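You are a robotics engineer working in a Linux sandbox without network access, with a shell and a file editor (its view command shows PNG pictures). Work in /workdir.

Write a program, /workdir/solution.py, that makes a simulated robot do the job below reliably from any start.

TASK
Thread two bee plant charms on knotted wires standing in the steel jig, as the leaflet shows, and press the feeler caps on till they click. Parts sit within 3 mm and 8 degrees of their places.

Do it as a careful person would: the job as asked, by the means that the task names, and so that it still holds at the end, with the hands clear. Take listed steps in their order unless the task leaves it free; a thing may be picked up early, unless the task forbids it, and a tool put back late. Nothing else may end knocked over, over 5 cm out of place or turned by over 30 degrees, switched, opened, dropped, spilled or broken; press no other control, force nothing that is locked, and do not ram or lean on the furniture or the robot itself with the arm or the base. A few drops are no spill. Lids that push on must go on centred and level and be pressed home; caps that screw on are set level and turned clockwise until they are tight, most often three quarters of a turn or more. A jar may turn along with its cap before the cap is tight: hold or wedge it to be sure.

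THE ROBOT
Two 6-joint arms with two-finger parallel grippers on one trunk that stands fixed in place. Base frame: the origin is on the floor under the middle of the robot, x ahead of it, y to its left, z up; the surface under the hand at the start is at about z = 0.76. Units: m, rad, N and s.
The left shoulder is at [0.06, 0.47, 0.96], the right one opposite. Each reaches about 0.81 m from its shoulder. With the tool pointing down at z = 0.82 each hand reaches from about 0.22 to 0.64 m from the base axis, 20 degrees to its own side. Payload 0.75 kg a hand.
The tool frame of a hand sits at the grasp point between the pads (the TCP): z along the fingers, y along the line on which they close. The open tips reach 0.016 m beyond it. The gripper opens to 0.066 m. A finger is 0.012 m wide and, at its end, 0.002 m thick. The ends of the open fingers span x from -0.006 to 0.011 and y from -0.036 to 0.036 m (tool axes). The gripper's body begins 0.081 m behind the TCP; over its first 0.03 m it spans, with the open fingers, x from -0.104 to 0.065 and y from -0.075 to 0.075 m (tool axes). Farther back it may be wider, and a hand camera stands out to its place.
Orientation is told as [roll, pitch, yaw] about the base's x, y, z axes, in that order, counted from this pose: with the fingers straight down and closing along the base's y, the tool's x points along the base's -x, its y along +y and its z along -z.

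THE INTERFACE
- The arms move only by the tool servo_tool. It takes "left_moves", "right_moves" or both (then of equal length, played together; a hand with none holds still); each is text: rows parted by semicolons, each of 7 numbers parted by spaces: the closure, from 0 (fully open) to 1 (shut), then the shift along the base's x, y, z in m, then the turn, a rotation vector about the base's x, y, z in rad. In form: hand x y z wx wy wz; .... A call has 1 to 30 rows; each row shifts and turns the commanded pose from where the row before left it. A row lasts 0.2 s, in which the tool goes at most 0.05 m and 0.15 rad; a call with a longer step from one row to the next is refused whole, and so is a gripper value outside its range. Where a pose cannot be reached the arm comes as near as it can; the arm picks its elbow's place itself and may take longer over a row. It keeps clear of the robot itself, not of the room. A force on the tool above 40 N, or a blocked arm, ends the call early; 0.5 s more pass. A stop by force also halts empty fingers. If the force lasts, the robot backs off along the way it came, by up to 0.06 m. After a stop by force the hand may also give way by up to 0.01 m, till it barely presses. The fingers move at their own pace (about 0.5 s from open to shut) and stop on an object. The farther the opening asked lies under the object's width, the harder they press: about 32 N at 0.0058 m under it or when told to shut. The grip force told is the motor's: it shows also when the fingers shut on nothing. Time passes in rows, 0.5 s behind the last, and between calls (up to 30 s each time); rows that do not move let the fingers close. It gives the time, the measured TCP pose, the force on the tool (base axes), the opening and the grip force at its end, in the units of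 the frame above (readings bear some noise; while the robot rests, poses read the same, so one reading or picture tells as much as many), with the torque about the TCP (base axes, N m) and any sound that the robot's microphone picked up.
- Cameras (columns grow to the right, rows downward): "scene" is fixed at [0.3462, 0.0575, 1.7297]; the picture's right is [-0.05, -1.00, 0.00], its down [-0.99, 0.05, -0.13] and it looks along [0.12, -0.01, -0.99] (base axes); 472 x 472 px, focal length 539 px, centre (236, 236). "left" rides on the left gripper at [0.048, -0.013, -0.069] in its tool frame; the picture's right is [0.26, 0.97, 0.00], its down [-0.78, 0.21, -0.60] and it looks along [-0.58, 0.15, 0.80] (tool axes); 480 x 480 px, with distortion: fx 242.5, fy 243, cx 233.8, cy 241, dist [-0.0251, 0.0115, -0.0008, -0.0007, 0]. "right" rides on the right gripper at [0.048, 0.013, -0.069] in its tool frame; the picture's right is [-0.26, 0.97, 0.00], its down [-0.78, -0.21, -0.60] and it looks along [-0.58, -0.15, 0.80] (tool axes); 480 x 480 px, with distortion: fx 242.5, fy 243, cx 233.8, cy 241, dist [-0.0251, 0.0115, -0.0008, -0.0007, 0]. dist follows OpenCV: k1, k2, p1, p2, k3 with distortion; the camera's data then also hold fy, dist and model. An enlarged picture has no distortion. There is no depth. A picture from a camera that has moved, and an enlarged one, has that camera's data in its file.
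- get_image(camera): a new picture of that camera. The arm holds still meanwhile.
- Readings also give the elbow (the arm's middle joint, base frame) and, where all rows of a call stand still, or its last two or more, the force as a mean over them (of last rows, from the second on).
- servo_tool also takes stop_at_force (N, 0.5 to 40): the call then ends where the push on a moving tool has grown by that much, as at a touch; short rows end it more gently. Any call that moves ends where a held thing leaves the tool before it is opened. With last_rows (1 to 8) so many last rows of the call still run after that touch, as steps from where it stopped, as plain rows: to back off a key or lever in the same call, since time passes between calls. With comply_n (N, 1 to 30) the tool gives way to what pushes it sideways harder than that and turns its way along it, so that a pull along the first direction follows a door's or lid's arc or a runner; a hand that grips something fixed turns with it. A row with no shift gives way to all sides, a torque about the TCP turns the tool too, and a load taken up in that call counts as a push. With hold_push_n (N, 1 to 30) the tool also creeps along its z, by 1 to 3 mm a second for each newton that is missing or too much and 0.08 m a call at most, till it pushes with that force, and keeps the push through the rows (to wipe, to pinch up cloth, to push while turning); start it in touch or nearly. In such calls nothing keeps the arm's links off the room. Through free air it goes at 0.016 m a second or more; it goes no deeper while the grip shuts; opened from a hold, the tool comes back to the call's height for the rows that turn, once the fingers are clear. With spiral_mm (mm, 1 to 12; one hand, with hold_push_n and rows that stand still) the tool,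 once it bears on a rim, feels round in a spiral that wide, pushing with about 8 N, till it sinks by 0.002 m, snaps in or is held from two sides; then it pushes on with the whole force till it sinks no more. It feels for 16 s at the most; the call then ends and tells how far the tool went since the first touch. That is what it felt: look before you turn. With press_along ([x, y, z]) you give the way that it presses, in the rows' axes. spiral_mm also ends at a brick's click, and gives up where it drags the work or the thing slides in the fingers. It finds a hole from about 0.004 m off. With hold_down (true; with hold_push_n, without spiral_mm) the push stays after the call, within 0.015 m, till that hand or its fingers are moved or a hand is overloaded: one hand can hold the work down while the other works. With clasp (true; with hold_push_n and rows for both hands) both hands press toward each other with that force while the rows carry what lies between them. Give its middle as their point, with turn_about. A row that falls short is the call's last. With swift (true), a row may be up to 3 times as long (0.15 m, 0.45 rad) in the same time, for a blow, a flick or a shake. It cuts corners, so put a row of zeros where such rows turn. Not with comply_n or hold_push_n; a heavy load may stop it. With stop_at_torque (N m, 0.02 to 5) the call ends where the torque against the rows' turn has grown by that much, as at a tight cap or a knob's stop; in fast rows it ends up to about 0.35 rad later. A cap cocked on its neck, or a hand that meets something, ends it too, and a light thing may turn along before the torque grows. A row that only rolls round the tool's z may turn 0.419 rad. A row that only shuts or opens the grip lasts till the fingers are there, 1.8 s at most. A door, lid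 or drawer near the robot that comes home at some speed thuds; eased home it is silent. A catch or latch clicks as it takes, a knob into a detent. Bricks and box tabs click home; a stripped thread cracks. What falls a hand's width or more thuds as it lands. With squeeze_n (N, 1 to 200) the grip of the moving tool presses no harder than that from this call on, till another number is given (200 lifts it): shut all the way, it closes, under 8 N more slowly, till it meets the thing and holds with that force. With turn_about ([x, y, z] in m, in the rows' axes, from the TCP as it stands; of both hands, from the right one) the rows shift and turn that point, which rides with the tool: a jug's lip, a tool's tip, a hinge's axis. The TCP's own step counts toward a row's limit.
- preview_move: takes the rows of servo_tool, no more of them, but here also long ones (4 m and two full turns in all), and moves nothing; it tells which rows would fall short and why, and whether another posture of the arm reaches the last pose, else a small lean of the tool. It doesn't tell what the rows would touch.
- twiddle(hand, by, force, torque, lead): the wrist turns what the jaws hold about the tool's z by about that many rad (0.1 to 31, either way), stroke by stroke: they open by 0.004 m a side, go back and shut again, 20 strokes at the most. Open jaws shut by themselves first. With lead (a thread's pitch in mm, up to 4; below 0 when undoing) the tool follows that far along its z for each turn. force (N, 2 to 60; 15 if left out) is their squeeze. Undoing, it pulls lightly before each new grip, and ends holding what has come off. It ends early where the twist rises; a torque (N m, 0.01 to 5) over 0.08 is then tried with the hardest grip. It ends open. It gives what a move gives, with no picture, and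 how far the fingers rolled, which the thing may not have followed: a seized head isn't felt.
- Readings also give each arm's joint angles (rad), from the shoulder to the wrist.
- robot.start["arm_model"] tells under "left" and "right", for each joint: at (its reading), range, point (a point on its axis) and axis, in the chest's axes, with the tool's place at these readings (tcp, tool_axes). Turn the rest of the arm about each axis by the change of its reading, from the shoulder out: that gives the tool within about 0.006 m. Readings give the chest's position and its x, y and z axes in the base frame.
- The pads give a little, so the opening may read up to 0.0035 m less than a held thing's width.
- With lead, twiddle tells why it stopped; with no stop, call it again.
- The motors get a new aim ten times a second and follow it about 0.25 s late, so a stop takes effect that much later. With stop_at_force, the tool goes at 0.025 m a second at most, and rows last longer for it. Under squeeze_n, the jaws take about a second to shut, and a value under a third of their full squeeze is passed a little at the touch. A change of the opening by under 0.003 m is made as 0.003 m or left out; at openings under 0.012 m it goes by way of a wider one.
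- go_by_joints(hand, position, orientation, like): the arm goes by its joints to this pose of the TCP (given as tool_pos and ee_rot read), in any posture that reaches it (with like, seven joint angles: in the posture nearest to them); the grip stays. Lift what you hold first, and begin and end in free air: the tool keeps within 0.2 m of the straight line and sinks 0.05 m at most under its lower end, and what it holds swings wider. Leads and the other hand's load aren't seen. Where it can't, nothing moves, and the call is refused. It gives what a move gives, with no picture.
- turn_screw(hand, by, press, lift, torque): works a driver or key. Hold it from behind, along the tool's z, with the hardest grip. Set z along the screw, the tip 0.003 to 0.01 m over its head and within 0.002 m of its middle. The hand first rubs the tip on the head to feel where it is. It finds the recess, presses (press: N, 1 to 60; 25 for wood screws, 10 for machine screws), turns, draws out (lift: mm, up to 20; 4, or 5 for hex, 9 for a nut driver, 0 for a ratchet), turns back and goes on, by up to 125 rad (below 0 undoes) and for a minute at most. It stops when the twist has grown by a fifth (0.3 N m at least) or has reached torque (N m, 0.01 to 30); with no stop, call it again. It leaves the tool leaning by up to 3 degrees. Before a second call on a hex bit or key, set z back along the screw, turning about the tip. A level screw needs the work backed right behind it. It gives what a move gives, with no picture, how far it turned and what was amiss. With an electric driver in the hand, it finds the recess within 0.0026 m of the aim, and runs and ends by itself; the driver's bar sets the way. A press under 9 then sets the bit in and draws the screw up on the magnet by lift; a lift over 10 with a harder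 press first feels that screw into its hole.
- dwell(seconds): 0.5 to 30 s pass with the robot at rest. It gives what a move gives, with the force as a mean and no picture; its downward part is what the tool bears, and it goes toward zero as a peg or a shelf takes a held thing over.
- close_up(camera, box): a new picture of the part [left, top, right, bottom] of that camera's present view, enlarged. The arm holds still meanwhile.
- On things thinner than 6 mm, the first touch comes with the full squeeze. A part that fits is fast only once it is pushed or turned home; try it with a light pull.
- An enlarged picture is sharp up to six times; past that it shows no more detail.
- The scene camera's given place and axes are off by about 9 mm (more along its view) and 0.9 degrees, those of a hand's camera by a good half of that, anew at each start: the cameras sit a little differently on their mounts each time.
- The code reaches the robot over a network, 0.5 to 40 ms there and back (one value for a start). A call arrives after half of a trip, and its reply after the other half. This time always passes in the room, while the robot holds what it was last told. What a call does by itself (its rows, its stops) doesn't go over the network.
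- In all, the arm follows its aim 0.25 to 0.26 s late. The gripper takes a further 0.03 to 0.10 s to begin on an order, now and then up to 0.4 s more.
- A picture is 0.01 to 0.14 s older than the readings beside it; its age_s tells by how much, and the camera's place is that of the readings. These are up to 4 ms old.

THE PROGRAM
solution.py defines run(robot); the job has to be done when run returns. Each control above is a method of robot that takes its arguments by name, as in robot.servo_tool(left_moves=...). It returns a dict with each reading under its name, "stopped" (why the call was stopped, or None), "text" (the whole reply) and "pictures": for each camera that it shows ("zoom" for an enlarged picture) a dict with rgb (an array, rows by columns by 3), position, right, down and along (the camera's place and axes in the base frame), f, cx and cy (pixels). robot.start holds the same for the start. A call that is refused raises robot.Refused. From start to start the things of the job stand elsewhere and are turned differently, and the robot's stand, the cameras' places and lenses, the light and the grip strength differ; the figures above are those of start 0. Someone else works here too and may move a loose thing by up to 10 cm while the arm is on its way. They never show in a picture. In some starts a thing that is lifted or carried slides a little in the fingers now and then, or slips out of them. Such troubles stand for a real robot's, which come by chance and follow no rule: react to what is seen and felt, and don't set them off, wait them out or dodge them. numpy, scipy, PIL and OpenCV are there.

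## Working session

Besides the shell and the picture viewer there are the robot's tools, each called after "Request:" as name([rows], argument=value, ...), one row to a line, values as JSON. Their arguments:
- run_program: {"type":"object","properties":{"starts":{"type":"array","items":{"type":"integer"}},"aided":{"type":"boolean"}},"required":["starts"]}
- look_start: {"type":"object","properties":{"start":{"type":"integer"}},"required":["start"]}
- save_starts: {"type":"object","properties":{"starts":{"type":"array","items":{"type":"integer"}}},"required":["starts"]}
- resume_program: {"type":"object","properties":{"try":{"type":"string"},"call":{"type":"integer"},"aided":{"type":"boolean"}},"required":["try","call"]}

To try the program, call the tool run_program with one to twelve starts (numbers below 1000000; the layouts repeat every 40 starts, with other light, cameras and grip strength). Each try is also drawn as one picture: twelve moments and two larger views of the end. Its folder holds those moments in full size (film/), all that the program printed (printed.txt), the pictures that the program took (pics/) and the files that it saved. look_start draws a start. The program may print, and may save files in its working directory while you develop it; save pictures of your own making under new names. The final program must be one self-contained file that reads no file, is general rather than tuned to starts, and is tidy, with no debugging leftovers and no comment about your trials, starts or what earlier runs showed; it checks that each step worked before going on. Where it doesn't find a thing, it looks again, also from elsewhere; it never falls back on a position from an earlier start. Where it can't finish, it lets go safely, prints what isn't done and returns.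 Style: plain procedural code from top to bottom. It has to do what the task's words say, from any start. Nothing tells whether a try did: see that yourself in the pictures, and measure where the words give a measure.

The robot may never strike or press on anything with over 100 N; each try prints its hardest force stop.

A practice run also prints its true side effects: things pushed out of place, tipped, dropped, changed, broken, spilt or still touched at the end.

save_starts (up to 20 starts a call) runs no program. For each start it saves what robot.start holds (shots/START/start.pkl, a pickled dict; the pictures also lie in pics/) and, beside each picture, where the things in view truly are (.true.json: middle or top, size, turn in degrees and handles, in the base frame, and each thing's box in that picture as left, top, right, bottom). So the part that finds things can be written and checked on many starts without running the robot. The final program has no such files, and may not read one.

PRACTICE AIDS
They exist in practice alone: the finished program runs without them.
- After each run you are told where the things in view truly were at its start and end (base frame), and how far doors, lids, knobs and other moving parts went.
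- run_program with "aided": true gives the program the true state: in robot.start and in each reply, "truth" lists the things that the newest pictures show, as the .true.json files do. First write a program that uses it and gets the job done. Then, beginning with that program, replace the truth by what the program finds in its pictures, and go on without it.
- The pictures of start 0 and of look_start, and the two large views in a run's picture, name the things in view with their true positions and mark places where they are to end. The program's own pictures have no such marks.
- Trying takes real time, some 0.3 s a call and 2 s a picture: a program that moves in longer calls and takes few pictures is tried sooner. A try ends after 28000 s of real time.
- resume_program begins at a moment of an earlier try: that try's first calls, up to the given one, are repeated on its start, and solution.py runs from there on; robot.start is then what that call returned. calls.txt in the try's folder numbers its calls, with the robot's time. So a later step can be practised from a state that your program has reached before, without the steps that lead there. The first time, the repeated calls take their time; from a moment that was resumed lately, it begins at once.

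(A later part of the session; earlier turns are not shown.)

```bash
cd /workdir; cat src/15_room.py src/40_grips.py
```

```text
# ---------------------------------------------------------------- the hand's shape, obstacles and paths

TIP = 16.3  # the fingers end this far beyond the tool's origin
PAD = np.array([4.0, 0.0, 13.0])  # where they hold small things
BOARD, MAT, MAT_TOP = np.array([85.0, 200.0]), np.array([79.0, 194.0]), 10.1
JIG_MIDDLE, JIG, JIG_TOP = np.array([10.0, 0.0]), np.array([24.0, 55.0]), 38.0
BLOCKS, BLOCK_TOP, DISH = np.array([[54.0, 95.0], [54.0, -95.0]]), 34.0, (160.0, 275.0)
PEGS = [(x, y * side) for x, y in ((2, 90), (2, 130), (2, 172), (54, 158), (-50, 105), (-50, 155)) for side in (1, -1)]
PARK = (-190, 330, 270, 0, 0, 0)


def finger_section(depth, opening):
    """Limits in x and the inner and outer y of a finger at a depth behind its end."""
    inner, root = opening / 2 + 0.108 * min(depth, 34), max(depth - 34, 0)
    return (max(-0.9 - 0.364 * depth - 0.1 * root, -32), 8.8 + 0.2 * depth + 0.25 * root,
            inner, inner + min(1.45 + 0.34 * depth + 0.45 * root, 28))


def finger_balls(opening):
    """The fingers as balls (x, y, z, radius) in the tool frame, with more margin farther from the tips."""
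    balls = []
    for depth in (0.7, 3.5, 7, 11.5, 17, 25, 35, 47, 60, 74):
        low, high, inner, outer = finger_section(depth, opening)
        radius = (outer - inner) / 2
        for x in np.linspace(low + radius, high - radius, 4 if depth < 10 else 3):
            balls += [(x, side * (inner + radius), TIP - depth, radius + 0.06 * depth) for side in (1, -1)]
    return balls


def hand_balls(hand, opening):
    balls = finger_balls(opening) + [(x, y, -88, 27) for x in (-12, 12) for y in (-58, -29, 0, 29, 58)]
    balls += [(*(ARM[hand]["mount"][:3, 3] + [3, 0, -11]), 18), (32, -13 * SIDE[hand], -84, 12)]
    balls += [(-10, 0, -125, 40), (-10, 0, -160, 40), (0, 0, -200, 42), (-55, 0, -120, 22), (-95, 10, -116, 36), (-95, -10, -116, 36)]
    return np.array(balls, float)


def arm_balls(hand, joints, opening, load=None):
    """Centres in the world and radii of the balls of a hand, its forearm and what it holds."""
    balls = hand_balls(hand, opening)
    balls = balls if load is None else np.vstack([load, balls])
    elbow, wrist, tool = (ARM[hand]["base"] @ link for link in links(hand, joints + ARM[hand]["offsets"]))
    forearm = carry(elbow, np.outer([0, 60, 120, 180, 235], UP))
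    return np.concatenate([carry(tool, balls[:, :3]), forearm], -2), np.r_[balls[:, 3], [36.0] * 5]


def boxes(centres, halves=0.0, radii=0.0):
    """Obstacles are rounded boxes: centre, half sizes, radius."""
    centres = np.reshape(centres, (-1, 3))
    return np.hstack([centres, np.broadcast_to(halves, centres.shape), np.broadcast_to(radii, len(centres))[:, None]])


def bench():
    """Table, board, jig, blocks, dish, pegs, the clutter behind and beside them, and the robot's trunk."""
    return np.vstack([
        boxes([0, 0, -50], [1000, 1000, 50]), boxes([0, 0, 0], [*BOARD, MAT_TOP]),
        boxes(STATE["jig"][:3, 3], np.abs(STATE["jig"][:3, :3]) @ [*JIG, JIG_TOP]),
        boxes([[*block, 0] for block in BLOCKS], [11, 11, BLOCK_TOP]), boxes(carry(STATE["table"], [*DISH, 0]), [36, 36, 5], 22),
        boxes([[*peg, 11] for peg in PEGS], 0, 5), boxes([[*peg, 15] for peg in PEGS], [0, 0, 5], 1),
        boxes(carry(STATE["table"], [[400, y, 0] for y in range(-800, 801, 200)]), [195, 110, 270]),
        boxes(carry(STATE["table"], [[x, y, 0] for x in range(-400, 201, 200) for y in (700, -700)]), [110, 310, 110]),
        boxes(carry(ARM["left"]["base"], [0, 0, 700]), [165, 560, 230])])


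def obstacles(hand, without=(), anywhere=20):
    """Everything that a hand keeps clear of, but for the named things. An unseen part of some height may lie anywhere."""
    other = OTHER[hand]
    centres, radii = arm_balls(other, np.array([ARM[other]["joints"], *ARM[other]["sweep"]]), ARM[other]["opening"])
    stout = (radii > 6) | (np.arange(len(radii)) % 4 == 0)
    found = [bench(), boxes([0, 0, 0], [1000, 1000, anywhere]), boxes([0, 0, 0], [*BOARD, MAT_TOP + anywhere])]
    found += [boxes(balls[stout], 0, radii[stout] + 8) for balls in centres]
    found += [thing_boxes(thing) for thing in STATE["things"] if all(thing is not skip for skip in without)]
    return np.vstack(found)


def gaps(centres, radii, things, far=30.0):
    """Free distance from each ball to the nearest obstacle, up to a distance that counts as far."""
    flat, sizes = np.float32(centres).reshape(-1, 3), np.broadcast_to(radii, centres.shape[:-1]).ravel()
    order = np.argsort(flat[:, 2] - sizes)
    flat, sizes = flat[order].T.copy(), np.float32(sizes[order])
    low, high = np.minimum.accumulate(flat - sizes, 1) - far, np.maximum.accumulate(flat + sizes, 1) + far
    reach = things[:, 3:6] + things[:, 6:]
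    counts = np.searchsorted(flat[2] - sizes, things[:, 2] + reach[:, 2] + far)
    near = (counts > 0) & ((things[:, :3] + reach > low[:, counts - 1].T) & (things[:, :3] - reach < high[:, counts - 1].T)).all(1)
    nearest = far + sizes
    for thing, count in zip(np.float32(things[near]), counts[near]):
        outside = np.abs(flat[:, :count] - thing[:3, None]) - thing[3:6, None]
        distance = np.sqrt((np.maximum(outside, 0) ** 2).sum(0)) + np.minimum(outside.max(0), 0)
        np.minimum(nearest[:count], distance - thing[6], out=nearest[:count])
    found = np.empty_like(nearest)
    found[order] = nearest - sizes
    return found.reshape(centres.shape[:-1])


def clearance(hand, joints, opening, things, load=None, far=15.0):
    """Least free distance of the arm in each posture, also between its wrist box and its own forearm."""
    centres, radii = arm_balls(hand, joints, opening, load)
    own = length(centres[..., -7:-5, None, :] - centres[..., None, -5:, :]).min((-1, -2)) - 62
    return np.minimum(gaps(centres, radii, things, far).min(-1), np.where(own < 0, own, far))


def free_way(hand, goal, margin, wander):
    """Postures that lead to a goal posture clear of everything, lifting over things if need be; None if none do."""
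    arm, held = ARM[hand], ARM[hand]["held"]
    start, things = arm["joints"], obstacles(hand, [held])
    load = None if held is None else load_balls(held["kind"], held["grip"])
    ends = clearance(hand, np.array([start, goal]), arm["opening"], things, load) - 1.5
    if ends[1] < -2:
        log("goal blocked", hand, ends)  #DEV
        return None
    raised = [lift * np.eye(6)[1] for lift in (0, 0.05, 0.12, 0.22, 0.35)]
    ways = [[start - a, goal - b] for a in raised for b in raised if not wander]
    ways.sort(key=lambda way: -way[0][1] - way[1][1])
    for _ in range(600):
        middle = start + RNG.uniform() * (goal - start) + RNG.normal(0, [0.25, 0.25, 0.3, 0.4, 0.3, 0.4]) - raised[4]
        ways.append([start - raised[RNG.integers(5)], np.clip(middle, JOINT_LOW, JOINT_HIGH), goal - raised[RNG.integers(5)]])
    for way in ways:
        corners = [start] + way + [goal]
        path = np.vstack([np.linspace(a, b, int(np.abs(b - a) @ [70, 70, 50, 20, 25, 12]) + 2)
                          for a, b in zip(corners, corners[1:])])
        tips = tool_pose(hand, path)[:, :3, 3]
        needed = np.minimum(ends[0] + 0.15 * length(tips - tips[0]), ends[1] + 0.15 * length(tips - tips[-1]))
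        needed = np.minimum(needed, margin)
        if all((clearance(hand, path[first::5], arm["opening"], things, load) >= needed[first::5]).all()
               for first in (0, 2, 4, 1, 3)):
            return [b for a, b in zip(corners, corners[1:]) if np.abs(b - a).max() > 1e-6] or [goal]
    log("no way for", hand, ends)  #DEV
    return None


def travel(hand, goal, margin=12.0):
    """Goes to a posture, by another way if the arm falls short. False if it doesn't get there."""
    for attempt in range(0 if np.isnan(goal).any() else 3):
        corners = free_way(hand, goal, margin, attempt > 0)
        if corners is None or follow(hand, corners):
            return corners is not None
    return False


def posture(hand, x, y, z, heading, lean, roll):
    """Joint readings for a tool place and attitude over the table, told for the left hand; the right one mirrors them."""
    return joints_for(hand, STATE["table"] @ pointing((x, y * SIDE[hand], z), heading * SIDE[hand], lean, roll * SIDE[hand]))


def park(hand):
    goal = posture(hand, *PARK)
    return np.abs(goal - ARM[hand]["joints"]).max() < 0.05 or travel(hand, goal)


def shape_fingers(hand, opening, squeeze=200):
    """Opens or shuts the empty fingers, at the parking place if something is in their way where they are."""
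    arm, things = ARM[hand], obstacles(hand, anywhere=0)
    if abs(opening - arm["opening"]) > 1:
        if min(clearance(hand, arm["joints"], between, things) for between in np.linspace(arm["opening"], opening, 9)) < 5:
            park(hand)
        set_fingers(hand, opening, squeeze)


def straight(hand, goal, pace=10.0):
    """Takes the tool along a straight line to a pose, or as far along it as the arm reaches."""
    start = tool_pose(hand)
    twist = twist_between(start, goal)
    count = int(length(twist[3:]) / 15 + length(twist[:3]) / 0.1) + 1
    poses = np.array([nudged(start, twist * share) for share in np.linspace(0, 1, count + 1)[1:]])
    corners = solve_joints(hand, inverse(ARM[hand]["base"]) @ poses) - ARM[hand]["offsets"]
    jumps = np.abs(np.diff(np.vstack([ARM[hand]["joints"], corners]), axis=0)).max(1)
    usable = (jumps < 0.5) & ((corners > JOINT_LOW - 0.08) & (corners < JOINT_HIGH + 0.08)).all(1)
    corners = corners[np.cumsum(~usable) == 0]
    return len(corners) > 0 and follow(hand, corners, pace) and len(corners) == count


# ---------------------------------------------------------------- choosing grips

DROPS = dict(wire=0, tail=12, body=12, collar=12, wings=2.5, head=4, cap=0)  # how far above its seat each part is let go
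# How each part rests on a flat surface: its tilt and its turn about its own axis in degrees, and the height of its origin.
RESTS = dict(wire=((90, 0, 3.2),), tail=((0, 0, 5), (90, 0, 6)), body=((0, 0, 11), (90, 0, 7)), collar=((0, 0, 3.9),),
             head=((0, 0, 6), *((90, turn, 6.8) for turn in range(0, 360, 12))), cap=((0, 0, 5.3), (105, 0, 6.3), (-105, 0, 6.3)),
             wings=((0, 0, 5.8), (116, 0, 5.9), (-116, 0, 5.9), *((tilt, turn, 4.7) for tilt in (90, -90) for turn in (8, -8))))
# Places of a part between the pads, from their middle, each with its cost.
PADS = (((0, 0, -0.8), 0), ((0, 0, 0.5), 0.3), ((2, 0, 0.3), 0.5), ((-2, 0, 0.3), 0.5), ((0, 0, 1.5), 1.2))
TURNS = np.radians(np.arange(0, 360, 12))
RELAY = 3.0  # the cost of laying a part down and taking it anew


def pinches(kind):
    """The ways to pinch a part: the fingers' line as a frame's y, the two points of touch, a cost, whether the hole stays free."""
    if kind == "wings":
        ways = [(spin(2, np.pi / 2 + slant), [[-4.5, 0, 0], [4.5, 0, 0]] @ spin(2, -slant)[:3, :3], 2 * abs(slant), True) for slant in (0, 0.3, -0.3)]
        ways += [(spin(0, slant), [[0, 27.55, 4.55], [0, -27.55, 4.55]], 6 + 8 * abs(slant), True) for slant in (0, 0.07, -0.07)]
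        for y, top, bottom, cost in ((0, 4.05, -4.05, 0.3), (18.3, 11.8, -5.8, 0.8), (-18.3, 11.8, -5.8, 0.8)):
            ways += [(spin(1, slant) @ spin(0, np.pi / 2), [[0, y, top], [0, y, bottom]], cost + 3 * abs(slant), y != 0 and abs(slant) < 0.3)
                     for slant in (0, 0.2, -0.2, 0.4, -0.4)]
        return ways + [(line @ spin(2, np.pi), ends[::-1], *rest) for line, ends, *rest in ways]
    profile = np.array(PROFILES.get(kind, [(z, 2.7) for z in KNOT]))
    rim, ways = np.array([(0, side * radius, z) for z, radius in profile for side in (1, -1)]), []
    for slant in dict(wire=[0], body=[0, 18, -18, 90, -90], cap=[0, 30, -30, 55, -55], head=[0, 30, -30, 60, -60, 90, -90]).get(kind, [0, 90, -90]):
        line = spin(0, np.radians(slant))
        ends = [rim[reach > reach.max() - 0.15].mean(0) for reach in (rim @ line[:3, 1], -rim @ line[:3, 1])]
        ways += [(turn @ line, carry(turn, ends), 0.6 * (slant != 0), slant == 0) for turn in spin(2, TURNS[:1 if abs(slant) == 90 else None])]
    return ways


def frills(kind, pose):
    """A part's feelers or wings as obstacles."""
    balls = load_balls(kind, pose)
    thin = (balls[:, 3] < 2) & (kind in ("wings", "cap"))
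    return boxes(balls[thin, :3], 0, balls[thin, 3] - 1)


def make_grips(kind):
    """All the ways to hold a part: its pose in the tool frame, its width, a cost, and whether the hole stays free."""
    rows, pitches = [], spin(1, np.radians(np.arange(0, 360, 7.5)))
    for line, ends, cost, free in pinches(kind):
        grips = pitches @ inverse(frame(line[:3, :3], np.mean(ends, 0)))
        touch = np.abs(carry(grips, ends[0]))
        grips = shift(PAD - touch[:, 2:] * UP) @ grips
        fingers = np.array(finger_balls(2 * touch[0, 1] + 2))
        room = gaps(carry(inverse(grips), fingers[:, :3]), fingers[:, 3], frills(kind, np.eye(4))).min(1)
        rows += [(grip, round(2 * touch[0, 1]), cost, free) for grip in grips[(room > 0) & (touch[:, 0] < 3.2)]]
    return {name: np.array(column) for name, column in zip(("grip", "width", "cost", "free"), zip(*rows))}


GRIPS = {kind: make_grips(kind) for kind in ORDER}


def present_grip(thing):
    return dict(grip=thing["grip"][None], width=np.array([thing["width"]]), cost=np.zeros(1), free=np.array([thing["free"]]))


def surroundings(things):
    return np.vstack([bench()] + [thing_boxes(thing) for thing in things])


def strain(joints):
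    """A cost for postures near the ends of the joints' ranges; infinite where there is no posture."""
    room = np.minimum(joints - JOINT_LOW, JOINT_HIGH - joints)
    return np.nan_to_num((4 * np.maximum(0.25 - room, 0) + 15 * np.maximum(0.1 - room, 0)).sum(-1), nan=np.inf)


def reach_cost(hand, tools, openings, things, lifts=(0, 12, 35), need=(0.4, 3.0)):
    """The cost of coming straight down to each tool pose. Less room than need[0] is barred, more than need[1] is free."""
    joints = np.array([joints_for(hand, shift(lift * UP) @ tools) for lift in lifts])
    cost = np.where(np.ptp(joints, axis=0).max(-1) < 0.6, strain(joints).max(0), np.inf)
    room = np.where(np.isfinite(cost), need[1], -1)
    for opening in np.unique(openings):
        for postures in joints:
            tried = (room >= need[0]) & (openings == opening)
            if tried.any():
                room[tried] = np.minimum(room[tried], clearance(hand, postures[tried], opening, things, far=need[1]))
    return cost + np.where(room < need[0], np.inf, 2 * (1 - room / need[1]) ** 2)


def lifts_of(thing):
    """Heights on the way up from a grip on a thing, up to where the hand is clear of it."""
    return (0, 20, 45) if thing["kind"] == "wire" else (0, 5, 12, 22, 35) + (55,) * ("hole" in thing)


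def pick_cost(hand, thing, others):
    """For each grip, the cost of taking a part from among others, the exact grip, and how wide the fingers open for it."""
    kind, grips = thing["kind"], GRIPS[thing["kind"]]
    bead = load_balls(kind, thing["pose"])[SHAPES[kind]["balls"][:, 3] > 2]
    things = np.vstack([surroundings(others), frills(kind, thing["pose"]), boxes(bead[:, :3], 0, bead[:, 3] - 0.8)])
    costs, exact, openings = np.full(len(grips["cost"]), np.inf), grips["grip"].copy(), grips["width"].copy()
    tools = thing["pose"] @ inverse(grips["grip"])
    likely = np.flatnonzero((tools[:, 2, 2] < 0.1) & (np.abs(tools[:, 2, 1]) < 0.5) & ~np.isnan(joints_for(hand, tools)[:, 0]))
    for spare, extra in ((9, 0), (6, 0.3), (3.5, 1.0), (2, 2.0)):
        for pad, more in PADS:
            tried = likely[costs[likely] > extra + more]
            moved = shift(pad) @ grips["grip"][tried]
            cost = extra + more + reach_cost(hand, thing["pose"] @ inverse(moved), grips["width"][tried] + spare, things,
                                             lifts_of(thing))
            if kind == "cap":  # fingers that reach below a cap would come to bear on the head bead
                cost += np.maximum(moved[:, :3, 2] @ pad, 0)
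            better = cost < costs[tried]
            tried = tried[better]
            costs[tried], exact[tried], openings[tried] = cost[better], moved[better], grips["width"][tried] + spare
    costs += grips["cost"] + 3 * np.maximum(np.abs(tools[:, 2, 1]) - 0.1, 0)
    for failed in thing.get("failed", []):
        costs += 2 * np.exp(-((tools[:, :3, :3] - failed[:3, :3]) ** 2).sum((1, 2)) / 0.3)
    return costs, exact, openings


def thread_cost(hand, thing, hole, grips, slack=-1.0):
    """For each grip, the cost of threading a part at a hole of the jig, and its turn for it. It may be let go higher by the slack."""
    kind = thing["kind"]
    things = surroundings([other for other in all_but(thing) if (other["kind"], other.get("hole")) != ("wire", hole)])
    turns = TURNS if kind in ROUND else np.array([0] if kind == "head" else [0, np.pi])
    attitudes = np.round(grips["grip"][:, :3, 2] if kind in ROUND else grips["grip"][:, :3, :3].reshape(-1, 9), 3)
    _, firsts, which = np.unique(np.c_[attitudes + 0.0, grips["width"]], axis=0, return_index=True, return_inverse=True)
    tools = seat(kind, hole, turns)[:, None] @ inverse(grips["grip"][firsts])
    low, high = DROPS[kind] + slack, 45 if kind == "wire" else SEATS["wire"] + 20 - PROFILES[kind][0][0] - SEATS[kind]
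    openings = np.tile(grips["width"][firsts] + 4, len(turns))
    costs = reach_cost(hand, tools.reshape(-1, 4, 4), openings, things, np.linspace(low, high, 4), (0.5, 6)).reshape(len(turns), -1)
    sight = unit(carry(tools, PAD) - carry(tools, ARM[hand]["mount"][:3, 3]))
    costs += (np.maximum(-np.degrees(np.arcsin(sight[..., 2])) - 25, 0) / 40) ** 2 + 4 * np.maximum(tools[..., 2, 2] + 0.3, 0)
    best = tools[costs.argmin(0), np.arange(len(firsts))][which.ravel()] @ grips["grip"]
    return np.where(grips["free"], costs.min(0)[which.ravel()], np.inf), yaw_of(inverse(STATE["jig"]) @ best)


def free_spots(thing):
    """Places with room to lay a part down: beside each arm, and between the arms."""
    middle = (inverse(STATE["table"]) @ ARM["left"]["base"])[1, 3]
    places = np.stack(np.meshgrid(np.arange(-128, 60, 6.0), np.arange(-310, 311, 6.0), [0.0]), -1).reshape(-1, 3)
    grid = carry(STATE["table"], places)
    grid[:, 2] = (np.abs(grid[:, :2]) < BOARD).all(1) * MAT_TOP
    edge = np.abs((np.abs(grid[:, :2]) - BOARD).max(1))
    room = gaps(grid + 5 * UP, np.full(1, 20.0), np.delete(surroundings(all_but(thing)), [0, 1], 0)) + 20
    need = dict(wings=31, cap=22).get(thing["kind"], 18)
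    penalty = np.where(np.minimum(room, edge) < need, np.inf, 4 * (50 - room) + 4 * np.maximum(35 - edge, 0))
    anchors = [(-70, 255), (-70, -255), (-122, middle + 130), (-122, middle - 130), (-122, middle), (-47, middle)]
    return grid[np.unique([(penalty + length(places[:, :2] - anchor)).argmin() for anchor in anchors])]


def resting_poses(kind):
    """The poses in which a part can be laid down at the origin."""
    middle = shift(-np.mean(KNOT) * UP * (kind == "wire"))
    return np.array([shift(height * UP) @ spin(2, yaw) @ spin(1, np.radians(tilt)) @ spin(2, np.radians(turn)) @ middle
                     for tilt, turn, height in RESTS[kind] for yaw in TURNS[:1 if kind in ROUND and tilt == 0 else None]])


def lay_costs(hand, thing, spots, poses, grips, tilt=0.1, drop=1.0):
    """Pairs of a resting pose and a grip with the pads about upright, and the cost of each pair a drop over each spot."""
    backs = inverse(grips["grip"])
    pairs = np.nonzero((np.abs(poses[:, 2, :3] @ backs[:, :3, 1].T) < tilt) & (poses[:, 2, :3] @ backs[:, :3, 2].T < -0.4))
    tools, widths = poses[pairs[0]] @ backs[pairs[1]], grips["width"][pairs[1]]
    _, firsts, which = np.unique(np.c_[tools[:, :3].reshape(-1, 12).round(2) + 0.0, widths], axis=0, return_index=True, return_inverse=True)
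    things = surroundings(all_but(thing))
    costs = [reach_cost(hand, shift(spot + drop * UP) @ tools[firsts], widths[firsts] + 8, things)[which.ravel()] for spot in spots]
    lying = 1.0 * (poses[pairs[0], 2, 2] < 0.5) * (thing["kind"] != "wings")
    return *pairs, np.reshape(costs, (len(spots), -1)) + lying


def plan_relays(thing, hole):
    """The least cost of getting a part threaded from each resting pose at each free spot, and from each grip of each hand."""
    kind, grips = thing["kind"], GRIPS[thing["kind"]]
    from_grip = {hand: thread_cost(hand, thing, hole, grips)[0] for hand in HANDS}
    spots, poses = free_spots(thing), resting_poses(kind)
    tables, from_rest = {hand: lay_costs(hand, thing, spots, poses, grips) for hand in HANDS}, np.full((len(spots), len(poses)), np.inf)
    for _ in range(3):
        for hand, (pose, grip, costs) in tables.items():
            for spot in range(len(spots)):
                np.minimum.at(from_rest[spot], pose, costs[spot] + grips["cost"][grip] + from_grip[hand][grip])
        for hand, (pose, grip, costs) in tables.items():
            np.minimum.at(from_grip[hand], grip, (costs + from_rest[:, pose]).min(0) + RELAY)
    return dict(from_grip=from_grip, spots=spots, poses=poses, from_rest=from_rest)


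def best_pick(picks, onward):
    """The cheapest of all hands' grips, given the cost of going on from each: cost, hand, grip's number."""
    return min(((picks[hand][0] + onward[hand]).min(), hand, (picks[hand][0] + onward[hand]).argmin()) for hand in HANDS)
```

```bash
cd /workdir; cat src/50_handle.py src/52_board.py
```

```text
# ---------------------------------------------------------------- taking parts, laying them down and pushing them

def move_off(hand, way, careful):
    """Shifts the tool along a way, the first part of it in small steps."""
    start = tool_pose(hand)
    if pushed(hand, 4):
        relax(hand)
    glide(hand, PAD, carry(start, PAD) + careful * unit(way), 4, 2, way)
    straight(hand, shift(way) @ start)


def withdraw(hand):
    """Takes the fingers away from what lies between them, along the freest line."""
    tool, steps = tool_pose(hand), np.array([2.0, 4, 7, 10, 14, 19, 25, 32, 42])
    ways = unit(np.vstack([UP, RNG.normal(0, 0.5, (200, 3)) + unit(UP - tool[:3, 2])]))
    joints = joints_for(hand, shift(ways[:, None] * steps[:, None]) @ tool)
    room, usable = np.full(joints.shape[:2], -3.0), ~np.isnan(joints[..., 0])
    if usable.any():
        room[usable] = clearance(hand, joints[usable], ARM[hand]["opening"], obstacles(hand, anywhere=0))
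    best = (np.exp(-room / 2).sum(1) - 0.2 * ways[:, 2]).argmin()
    log("  withdraw", ways[best], room[best])  #DEV
    move_off(hand, steps[-1] * ways[best], 14)


def let_go(hand, rest):
    """Opens the fingers and withdraws them from a part that then comes to a resting pose."""
    arm, thing = ARM[hand], ARM[hand]["held"]
    if pushed(hand, 3):
        relax(hand)
    arm["held"] = None
    set_fingers(hand, arm["opening"] + (12 if 14 < arm["opening"] < 30 else 9))
    if thing:
        thing.update(pose=rest, doubt=0)
    withdraw(hand)


def own_view(hand, thing):
    """A picture of a thing at the fingers, from the camera that rides with them."""
    return look(hand, middle_of(thing), span_of(thing), 0.02)


def still_there(hand, thing, reach):
    """Corrects the pose of a thing by the camera of the hand that reaches for it. False if it has moved."""
    fit = refit(thing, [own_view(hand, thing)], reach, 0.03)
    if believed(fit, 8):
        sight = unit(middle_of(thing) - camera_pose(hand)[:3, 3])
        thing["pose"] = shift(sight * ((middle_of(thing) - middle_of(dict(thing, pose=fit["pose"]))) @ sight)) @ fit["pose"]
    return borne_out(fit, 0.48)


def reach_for(hand, thing, grip):
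    """Brings the open fingers around a thing. False if it has moved or they don't get there."""
    def tool(height):
        return shift(height * away) @ thing["pose"] @ inverse(grip)

    away = unit((thing["pose"] @ inverse(grip))[:3, 2] * [-1, -1, -0.5]) if thing["kind"] == "wire" else UP
    if not travel(hand, joints_for(hand, tool(lifts_of(thing)[-1]))) or not still_there(hand, thing, 2.5):
        return False
    straight(hand, tool(lifts_of(thing)[-1] - 15))
    for allowed in (1.4, 1.8, 2.4):
        glide(hand, PAD, carry(tool(9), PAD), 4, 2, -away)
        if not still_there(hand, thing, 1.5):
            return False
        glide(hand, PAD, carry(tool(0), PAD), 3, 0.8, -away)
        miss = carry(inverse(tool_pose(hand)) @ tool(0), PAD) - PAD
        log("  at grip", miss, STATE["reply"][hand + "_force"])  #DEV
        if length(miss) < allowed:
            return True
        if pushed(hand, 4):
            relax(hand)
        glide(hand, PAD, carry(tool(15), PAD), 4, 2, away)
    return False


def grasp(hand, thing, picks, number):
    """Shuts the fingers on a thing with one of the grips that were weighed for it. False if they don't hold it."""
    kind, arm = thing["kind"], ARM[hand]
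    grip, opening = picks[hand][1][number], picks[hand][2][number]
    log("grasp", kind, hand, show(thing["pose"]), "width", GRIPS[kind]["width"][number], "open", opening, "cost", picks[hand][0][number].round(1), "tool z", (thing["pose"] @ inverse(grip))[:3, 2], "x", (thing["pose"] @ inverse(grip))[:3, 0])  #DEV
    park(OTHER[hand])
    shape_fingers(hand, opening)
    if reach_for(hand, thing, grip):
        set_fingers(hand, 0, dict(wings=12, cap=200).get(kind, 15))
        log("  shut", arm["opening"], STATE["reply"][hand + "_finger_force"])  #DEV
        if -4 < arm["opening"] - GRIPS[kind]["width"][number] < 2.5:
            held = inverse(tool_pose(hand)) @ thing["pose"]
            held[1, 3] = grip[1, 3]
            thing.update(grip=held, width=arm["opening"], free=GRIPS[kind]["free"][number])
            arm["held"] = thing
            return True
        set_fingers(hand, opening)
    if length(carry(tool_pose(hand), PAD) - middle_of(thing)) < 60:
        withdraw(hand)
    thing.update(doubt=6, failed=thing.get("failed", []) + [thing["pose"] @ inverse(grip)])
    return False


def take(hand, thing, picks, number):
    """Picks a loose part up. False if it isn't in the hand afterwards."""
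    place = thing["pose"]
    if not grasp(hand, thing, picks, number):
        return False
    move_off(hand, lifts_of(thing)[-1] * UP, 28 if thing["kind"] == "wire" else 12)
    if not ARM[hand]["held"]:
        STATE["things"].append(dict(thing, pose=place, doubt=6, failed=thing.get("failed", []) + [tool_pose(hand)]))
    return ARM[hand]["held"] is thing


def regard_as(hand, pose):
    """Takes the held part to be at a world pose."""
    ARM[hand]["held"].update(pose=pose, grip=inverse(tool_pose(hand)) @ pose)


def hold_out(hand, thing):
    """Holds a part out between the arms: a wire upright, a bead with its mouth toward the other hand."""
    wanted = -UP if thing["kind"] == "wire" else unit([-0.3, -SIDE[hand], 0.3])
    tools = frame(Rotation.from_quat(RNG.normal(size=(3000, 4))).as_matrix(), carry(ARM[hand]["base"], [425, 0, 960])) @ shift(-PAD)
    joints = joints_for(hand, tools)
    cost = 0.3 * effort(hand, joints) + 4 * (tools @ thing["grip"])[:, :3, 2] @ wanted + SIDE[hand] * tools[:, 1, 2]
    return any(travel(hand, joints[choice]) for choice in np.argsort(cost)[:16:4])


def watching_span(thing):
    """How wide a picture has to be to show a held part and the fingers."""
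    return max(span_of(thing) + 14, thing["width"] + 45, 56)


def study(hand, thing):
    """Finds exactly how a part sits in the fingers, with the cameras of both hands. False if that stays in doubt."""
    kind, views = thing["kind"], []
    if not (park(OTHER[hand]) and hold_out(hand, thing) and ARM[hand]["held"]):
        return False
    elevations, facing = ((-20, 35), np.zeros(3)) if kind == "wire" else ((-30, 75), -2 * thing["pose"][:3, 2])
    for _ in range(2):
        eyes = [camera_pose(hand)[:3, 3], carry(tool_pose(hand), -100 * UP)] + eyes_of(views)
        views += [aligned(view, hand) for view in look_from_elsewhere(OTHER[hand], thing, eyes, elevations, facing, watching_span(thing))]
    views.append(own_view(hand, thing))
    if not ARM[hand]["held"]:
        return False
    pivot, fits = tool_pose(hand) @ shift(PAD), []
    for pitch in np.radians([0, 25, -25, 50, -50, 75, -75, 100, -100]):
        pose = pivot @ spin(1, pitch) @ inverse(pivot) @ thing["pose"]
        for flip in (0, np.pi)[:1 + (kind == "head")]:
            fits.append(refit(thing, views, 3, 0.25, pose @ spin(0, flip)))
        fit = best_fit(fits)
        if believed(fit, 40) and borne_out(fit, 0.5):
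            break
    log("  studied", show(fit["pose"]), twist_between(thing["grip"], inverse(tool_pose(hand)) @ fit["pose"]) * [57, 57, 57, 1, 1, 1], fit["scores"], round(fit["evidence"]), fit["pieces"].round())  #DEV
    if believed(fit, 40):
        regard_as(hand, fit["pose"])
    return believed(fit, 40) and len(views) > 1


def lay_down(hand, hole):
    """Lays the held part on a free spot, turned so that it is easily taken again and threaded at a hole."""
    thing = ARM[hand]["held"]
    plan, turns = plan_relays(thing, hole), spin(2, TURNS[:None if thing["kind"] in ROUND else 1])
    as_held = pointing(np.zeros(3), np.arange(-90, 91, 15), 25) @ thing["grip"]
    as_held[:, :3, 3] = (1 - min(load_balls(thing["kind"], frame(as_held[0, :3, :3])) @ [0, 0, 1, -1])) * UP
    poses = np.vstack([(plan["poses"][:, None] @ turns).reshape(-1, 4, 4), as_held, shift(3 * UP) @ as_held])
    onward = np.repeat(np.minimum(plan["from_rest"], 20), len(turns), 1)
    onward = np.pad(onward, ((0, 0), (0, 2 * len(as_held))), constant_values=25)
    rests, _, costs = lay_costs(hand, thing, plan["spots"], poses, present_grip(thing), np.where(onward[0] < 25, 0.35, 1)[:, None], 2.7)
    costs = costs + onward[:, rests] + 3 * np.abs((poses[rests] @ inverse(thing["grip"]))[:, 2, 1])
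    park(OTHER[hand])
    for choice in np.argsort(costs, None)[:24:3]:
        spot, number = np.unravel_index(choice, costs.shape)
        rest = shift(plan["spots"][spot]) @ poses[rests[number]]
        log("lay down", show(rest), costs[spot, number].round(1))  #DEV
        if np.isfinite(costs[spot, number]) and travel(hand, joints_for(hand, shift(35 * UP) @ rest @ inverse(thing["grip"]))):
            straight(hand, shift(14 * UP) @ rest @ inverse(thing["grip"]))
            glide(hand, thing["grip"][:3, 3], rest[:3, 3] - 0.8 * UP, 3, 0.7, -UP)
            log("  laid", show(thing["pose"]), STATE["reply"][hand + "_force"])  #DEV
            let_go(hand, rest)
            thing.update(doubt=6, failed=[])
            break
    return not ARM[hand]["held"]


def pushed_poses(thing, tools, ways, stroke):
    """Where strokes of the shut fingers along level ways would leave a part."""
    balls, fingers = SHAPES[thing["kind"]]["balls"], np.array(finger_balls(0))[:42]
    poses, rows = np.tile(thing["pose"], (len(tools), 1, 1)), np.arange(len(tools))
    gyration = np.mean(length(balls[:, :3]) ** 2) + 20
    for step in np.arange(1, stroke + 1):
        centres = carry(poses, balls[:, :3])
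        apart = centres[:, :, None] - carry(shift(step * ways) @ tools, fingers[:, :3])[:, None]
        depth = (balls[:, 3:] + fingers[:, 3] - length(apart)).reshape(len(tools), -1)
        touched, finger = np.divmod(depth.argmax(1), len(fingers))
        normal = unit(unit(apart[rows, touched, finger] * [1, 1, 0]) + 0.3 * ways)
        lever = np.cross(centres[rows, touched] - poses[:, :3, 3], normal)[:, 2]
        slide = np.maximum(depth.max(1), 0) / (1 + lever ** 2 / gyration)
        poses = frame(spin(2, slide * lever / gyration)[:, :3, :3] @ poses[:, :3, :3], poses[:, :3, 3] + slide[:, None] * normal)
    return poses


def plan_pushes(hand, thing, others, stroke, count=12000):
    """Random strokes of the shut fingers that would bring a part into the open: cost, tool at the start, way, and its new pose."""
    balls, draw = load_balls(thing["kind"], thing["pose"]), lambda low, high: RNG.uniform(low, high, count)
    floor = MAT_TOP * (np.abs(thing["pose"][:2, 3]) < BOARD).all()
    ways, aims = spin(2, draw(-np.pi, np.pi))[:, :3, 0], balls[RNG.integers(len(balls), size=count)]
    starts = aims[:, :3] - ways * (aims[:, 3] + draw(2, 9))[:, None] + RNG.normal(0, 3, (count, 3))
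    starts[:, 2] = floor + draw(1.5, 5)
    tools = pointing(starts, draw(-130, 70) * SIDE[hand], draw(0, 50), draw(-180, 180)) @ shift([-PAD[0], 0, -TIP])
    costs, things = np.zeros(count), surroundings(others)
    for run, lifts, around in ((0, lifts_of(thing), np.vstack([things, thing_boxes(thing)])), (stroke / 2, (0,), things), (stroke, (0, 12, 35), things)):
        usable = np.isfinite(costs)
        costs[usable] += reach_cost(hand, shift(run * ways[usable]) @ tools[usable], np.zeros(usable.sum()), around, lifts) / 2
    best = np.argsort(costs)[:min(400, np.isfinite(costs).sum())]
    if len(best) == 0:
        return []
    poses = pushed_poses(thing, tools[best], ways[best], stroke)
    walls = np.delete(things, [0, 1][:1 + (floor > 0)], 0)
    before = gaps(balls[:, :3], balls[:, 3], walls, 18)
    room = gaps(carry(poses, SHAPES[thing["kind"]]["balls"][:, :3]), balls[:, 3], walls, 18)
    moved = length(carry(inverse(thing["pose"]) @ poses, SHAPES[thing["kind"]]["balls"][:, :3]) - SHAPES[thing["kind"]]["balls"][:, :3]).mean(1)
    usable = (room.min(1) > min(before.min(), 0) - 1.5) & (moved > 3)
    costs = costs[best] - 0.4 * (room.mean(1) - before.mean()) - 0.05 * moved
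    return [(costs[k], hand, tools[best[k]], ways[best[k]] * stroke, poses[k]) for k in np.argsort(costs) if usable[k]]


def least_pick_cost(thing, others):
    return min(pick_cost(hand, thing, others)[0].min() for hand in HANDS)


def choose_push(thing):
    """The stroke after which a part is most easily taken; None if there is none."""
    others, unlike = all_but(thing), []
    for push in sorted((push for hand in HANDS for stroke in (12, 24) for push in plan_pushes(hand, thing, others, stroke)), key=lambda push: push[0]):
        if len(unlike) < 6 and all(np.abs((push[4] - other[4])[:3] * [20, 20, 20, 1]).max() > 6 for other in unlike):
            unlike.append(push)
    return min(unlike, key=lambda push: push[0] + min(least_pick_cost(dict(thing, pose=push[4]), others), 6), default=None)


def push_free(thing):
    """Pushes a part that no grip reaches a little way into the open. False if that can't be done either."""
    push = choose_push(thing)
    if push is None:
        return False
    _, hand, tool, way, pose = push
    log("push", thing["kind"], hand, show(thing["pose"]), "->", show(pose), "from", carry(tool, PAD), "way", way, "tool z", tool[:3, 2], "y", tool[:3, 1], round(push[0], 1))  #DEV
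    park(OTHER[hand])
    shape_fingers(hand, 0, 15)
    grip, tip = inverse(tool) @ thing["pose"], np.array([PAD[0], 0, TIP])
    if reach_for(hand, thing, grip):
        glide(hand, tip, carry(thing["pose"] @ inverse(grip), tip) + way, 3, 1.5, way)
        log("  pushed to", carry(tool_pose(hand), tip), STATE["reply"][hand + "_force"])  #DEV
        thing["pose"] = pose
    withdraw(hand)
    thing["doubt"] = 10
    return True


# ---------------------------------------------------------------- sliding the board away from parts at its rim

SLIDE = 34.0  # the board stays within this distance of where it was found


def on_table(thing):
    return (np.abs(thing["pose"][:2, 3]) > BOARD).any()


def rim_gap(kind, pose):
    """How far a part on the table is from the board's rim."""
    balls = load_balls(kind, pose)
    return ((np.abs(balls[:, :2]) - BOARD).max(1) - balls[:, 3]).min()


def shift_world(change):
    """Notes that all but the board and its load has moved, as seen from the board. Its rim shoves parts that it meets."""
    STATE["table"] = change @ STATE["table"]
    for hand in HANDS:
        ARM[hand]["base"] = change @ ARM[hand]["base"]
    for thing in STATE["things"]:
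        pose, shoved = thing["pose"].copy(), 0
        if on_table(thing):
            back, least = unit(pose[:3, 3] - carry(change, pose[:3, 3])), min(rim_gap(thing["kind"], pose), 0)
            pose = change @ pose
            while rim_gap(thing["kind"], pose) < least - 1 and shoved < 2 * SLIDE:
                pose, shoved = shift(back) @ pose, shoved + 1
        thing.update(pose=pose, shoved=shoved)


def note_slide(change):
    """Like shift_world(), and the loose parts have to be looked at again."""
    shift_world(change)
    log("  board now", show(inverse(STATE["table"])), [(thing["kind"], thing["shoved"]) for thing in STATE["things"] if thing["shoved"]])  #DEV
    for thing in STATE["things"]:
        if "hole" not in thing:
            thing["doubt"] = max(thing["doubt"], 2 + 3 * on_table(thing) + 5 * (thing["shoved"] > 0))


def follow_board(views):
    """Notes how far the board has slid unawares, by some whole pictures, and returns them with their poses set right."""
    rows, misses, trust = [], [], 1
    for view in views:
        if fit := search_board(view):
            x, y = view["pose"][:2, 3]
            rows.append(fit[1][:, 2:5] @ [[1, 0, 0], [-y, 1, 0], [x, 0, 1]])
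            misses.append(fit[1] @ twist_between(view["pose"], fit[0]))
    if len(rows) < 3:
        return views
    for slack in (60, 30, 15, 8, 5, 5):
        turn, x, y = motion = np.linalg.lstsq(np.vstack(np.multiply(rows, trust)), np.multiply(np.array(misses)[..., None], trust).ravel(), rcond=None)[0]
        trust = 1 / (1 + (length(misses - rows @ motion)[:, None, None] / slack) ** 2)
    log("  follow", round(np.degrees(turn), 2), round(x, 1), round(y, 1), length(misses - rows @ motion).round(1))  #DEV
    change = shift([x, y, 0]) @ spin(2, turn)
    if length(motion * [BOARD[1], 1, 1]) < 2:
        return views
    note_slide(change)
    return [dict(view, pose=change @ view["pose"]) for view in views]


def block_of(hand):
    return np.r_[BLOCKS[HANDS.index(hand)], BLOCK_TOP - 10]


def block_grip(hand, way):
    """A hand's best hold on the block on its side for drawing the board along a way: cost and tool pose."""
    x, y, heading, lean, roll = (column.ravel() for column in np.meshgrid([-6, -3, 0], [-6, 0, 6], [0, 90, -90], np.arange(0, 61, 10), [0, 180]))
    tools = pointing(block_of(hand) + np.c_[x, y, 0 * x], heading, lean, roll) @ shift(-PAD)
    tools = tools[np.where(heading == 0, y == 0, x == 0)]
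    costs = reach_cost(hand, tools, np.full(len(tools), 34), surroundings(STATE["things"]), (0, 12, 35), (1.5, 5))
    costs += strain(joints_for(hand, shift(way) @ tools))
    return costs.min(), tools[costs.argmin()]


def slides():
    """The ways along which each hand draws the board smoothly: toward its shoulder and away from it."""
    ways = [(hand, run * unit((block_of(hand) - shoulder_of(hand)) * [1, 1, 0])) for hand in HANDS for run in (-45, -32, -20, 20, 32, 45)]
    return [(hand, way) for hand, way in ways if length(way - STATE["table"][:3, 3]) < SLIDE]


def drag(hand, way):
    """Draws what the fingers hold slowly along a way, with no more than a moderate force."""
    arm, goal = ARM[hand], tool_pose(hand)[:3, 3] + way
    for _ in range(25):
        left = goal - tool_pose(hand)[:3, 3]
        log("   drag", left, round(np.degrees(yaw_of(tool_pose(hand))), 1), STATE["reply"][hand + "_force"], STATE["reply"][hand + "_torque"], arm["opening"])  #DEV
        if left @ unit(way) < 2 or length(STATE["reply"][hand + "_force"]) > 32:
            break
        step = 4 * unit(unit(way) + np.clip(left[2] / 8, -0.5, 0.5) * UP)
        aim = solve_joints(hand, shift(step @ arm["base"][:3, :3]) @ links(hand, arm["aim"])[2])
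        if np.isnan(aim).any() or not send_aims(hand, np.linspace(arm["aim"], aim, 5)[1:]):
            break
    relax(hand)


def slide_board(hand, way):
    """Slides the board along a way by one of its blocks and finds it anew. False if the hand doesn't get there."""
    cost, tool = block_grip(hand, way)
    log("SLIDE", way, hand, round(cost, 1), carry(tool, PAD), "tool z", tool[:3, 2], "x", tool[:3, 0])  #DEV
    park(OTHER[hand])
    shape_fingers(hand, 34)
    if not travel(hand, joints_for(hand, shift(35 * UP) @ tool)):
        return False
    straight(hand, shift(18 * UP) @ tool)
    glide(hand, PAD, carry(tool, PAD), 4, 1.5, -UP)
    set_fingers(hand, 0)
    before = tool_pose(hand)
    log("  block", carry(before, PAD), ARM[hand]["opening"])  #DEV
    if 18 < ARM[hand]["opening"] < 25:
        drag(hand, way)
    turn = spin(2, twist_between(tool_pose(hand), before)[2])
    note_slide(shift((before[:3, 3] - carry(turn, tool_pose(hand)[:3, 3])) * [1, 1, 0]) @ turn)
    set_fingers(hand, 36)
    withdraw(hand)
    follow_board(survey_views())
    return True
```

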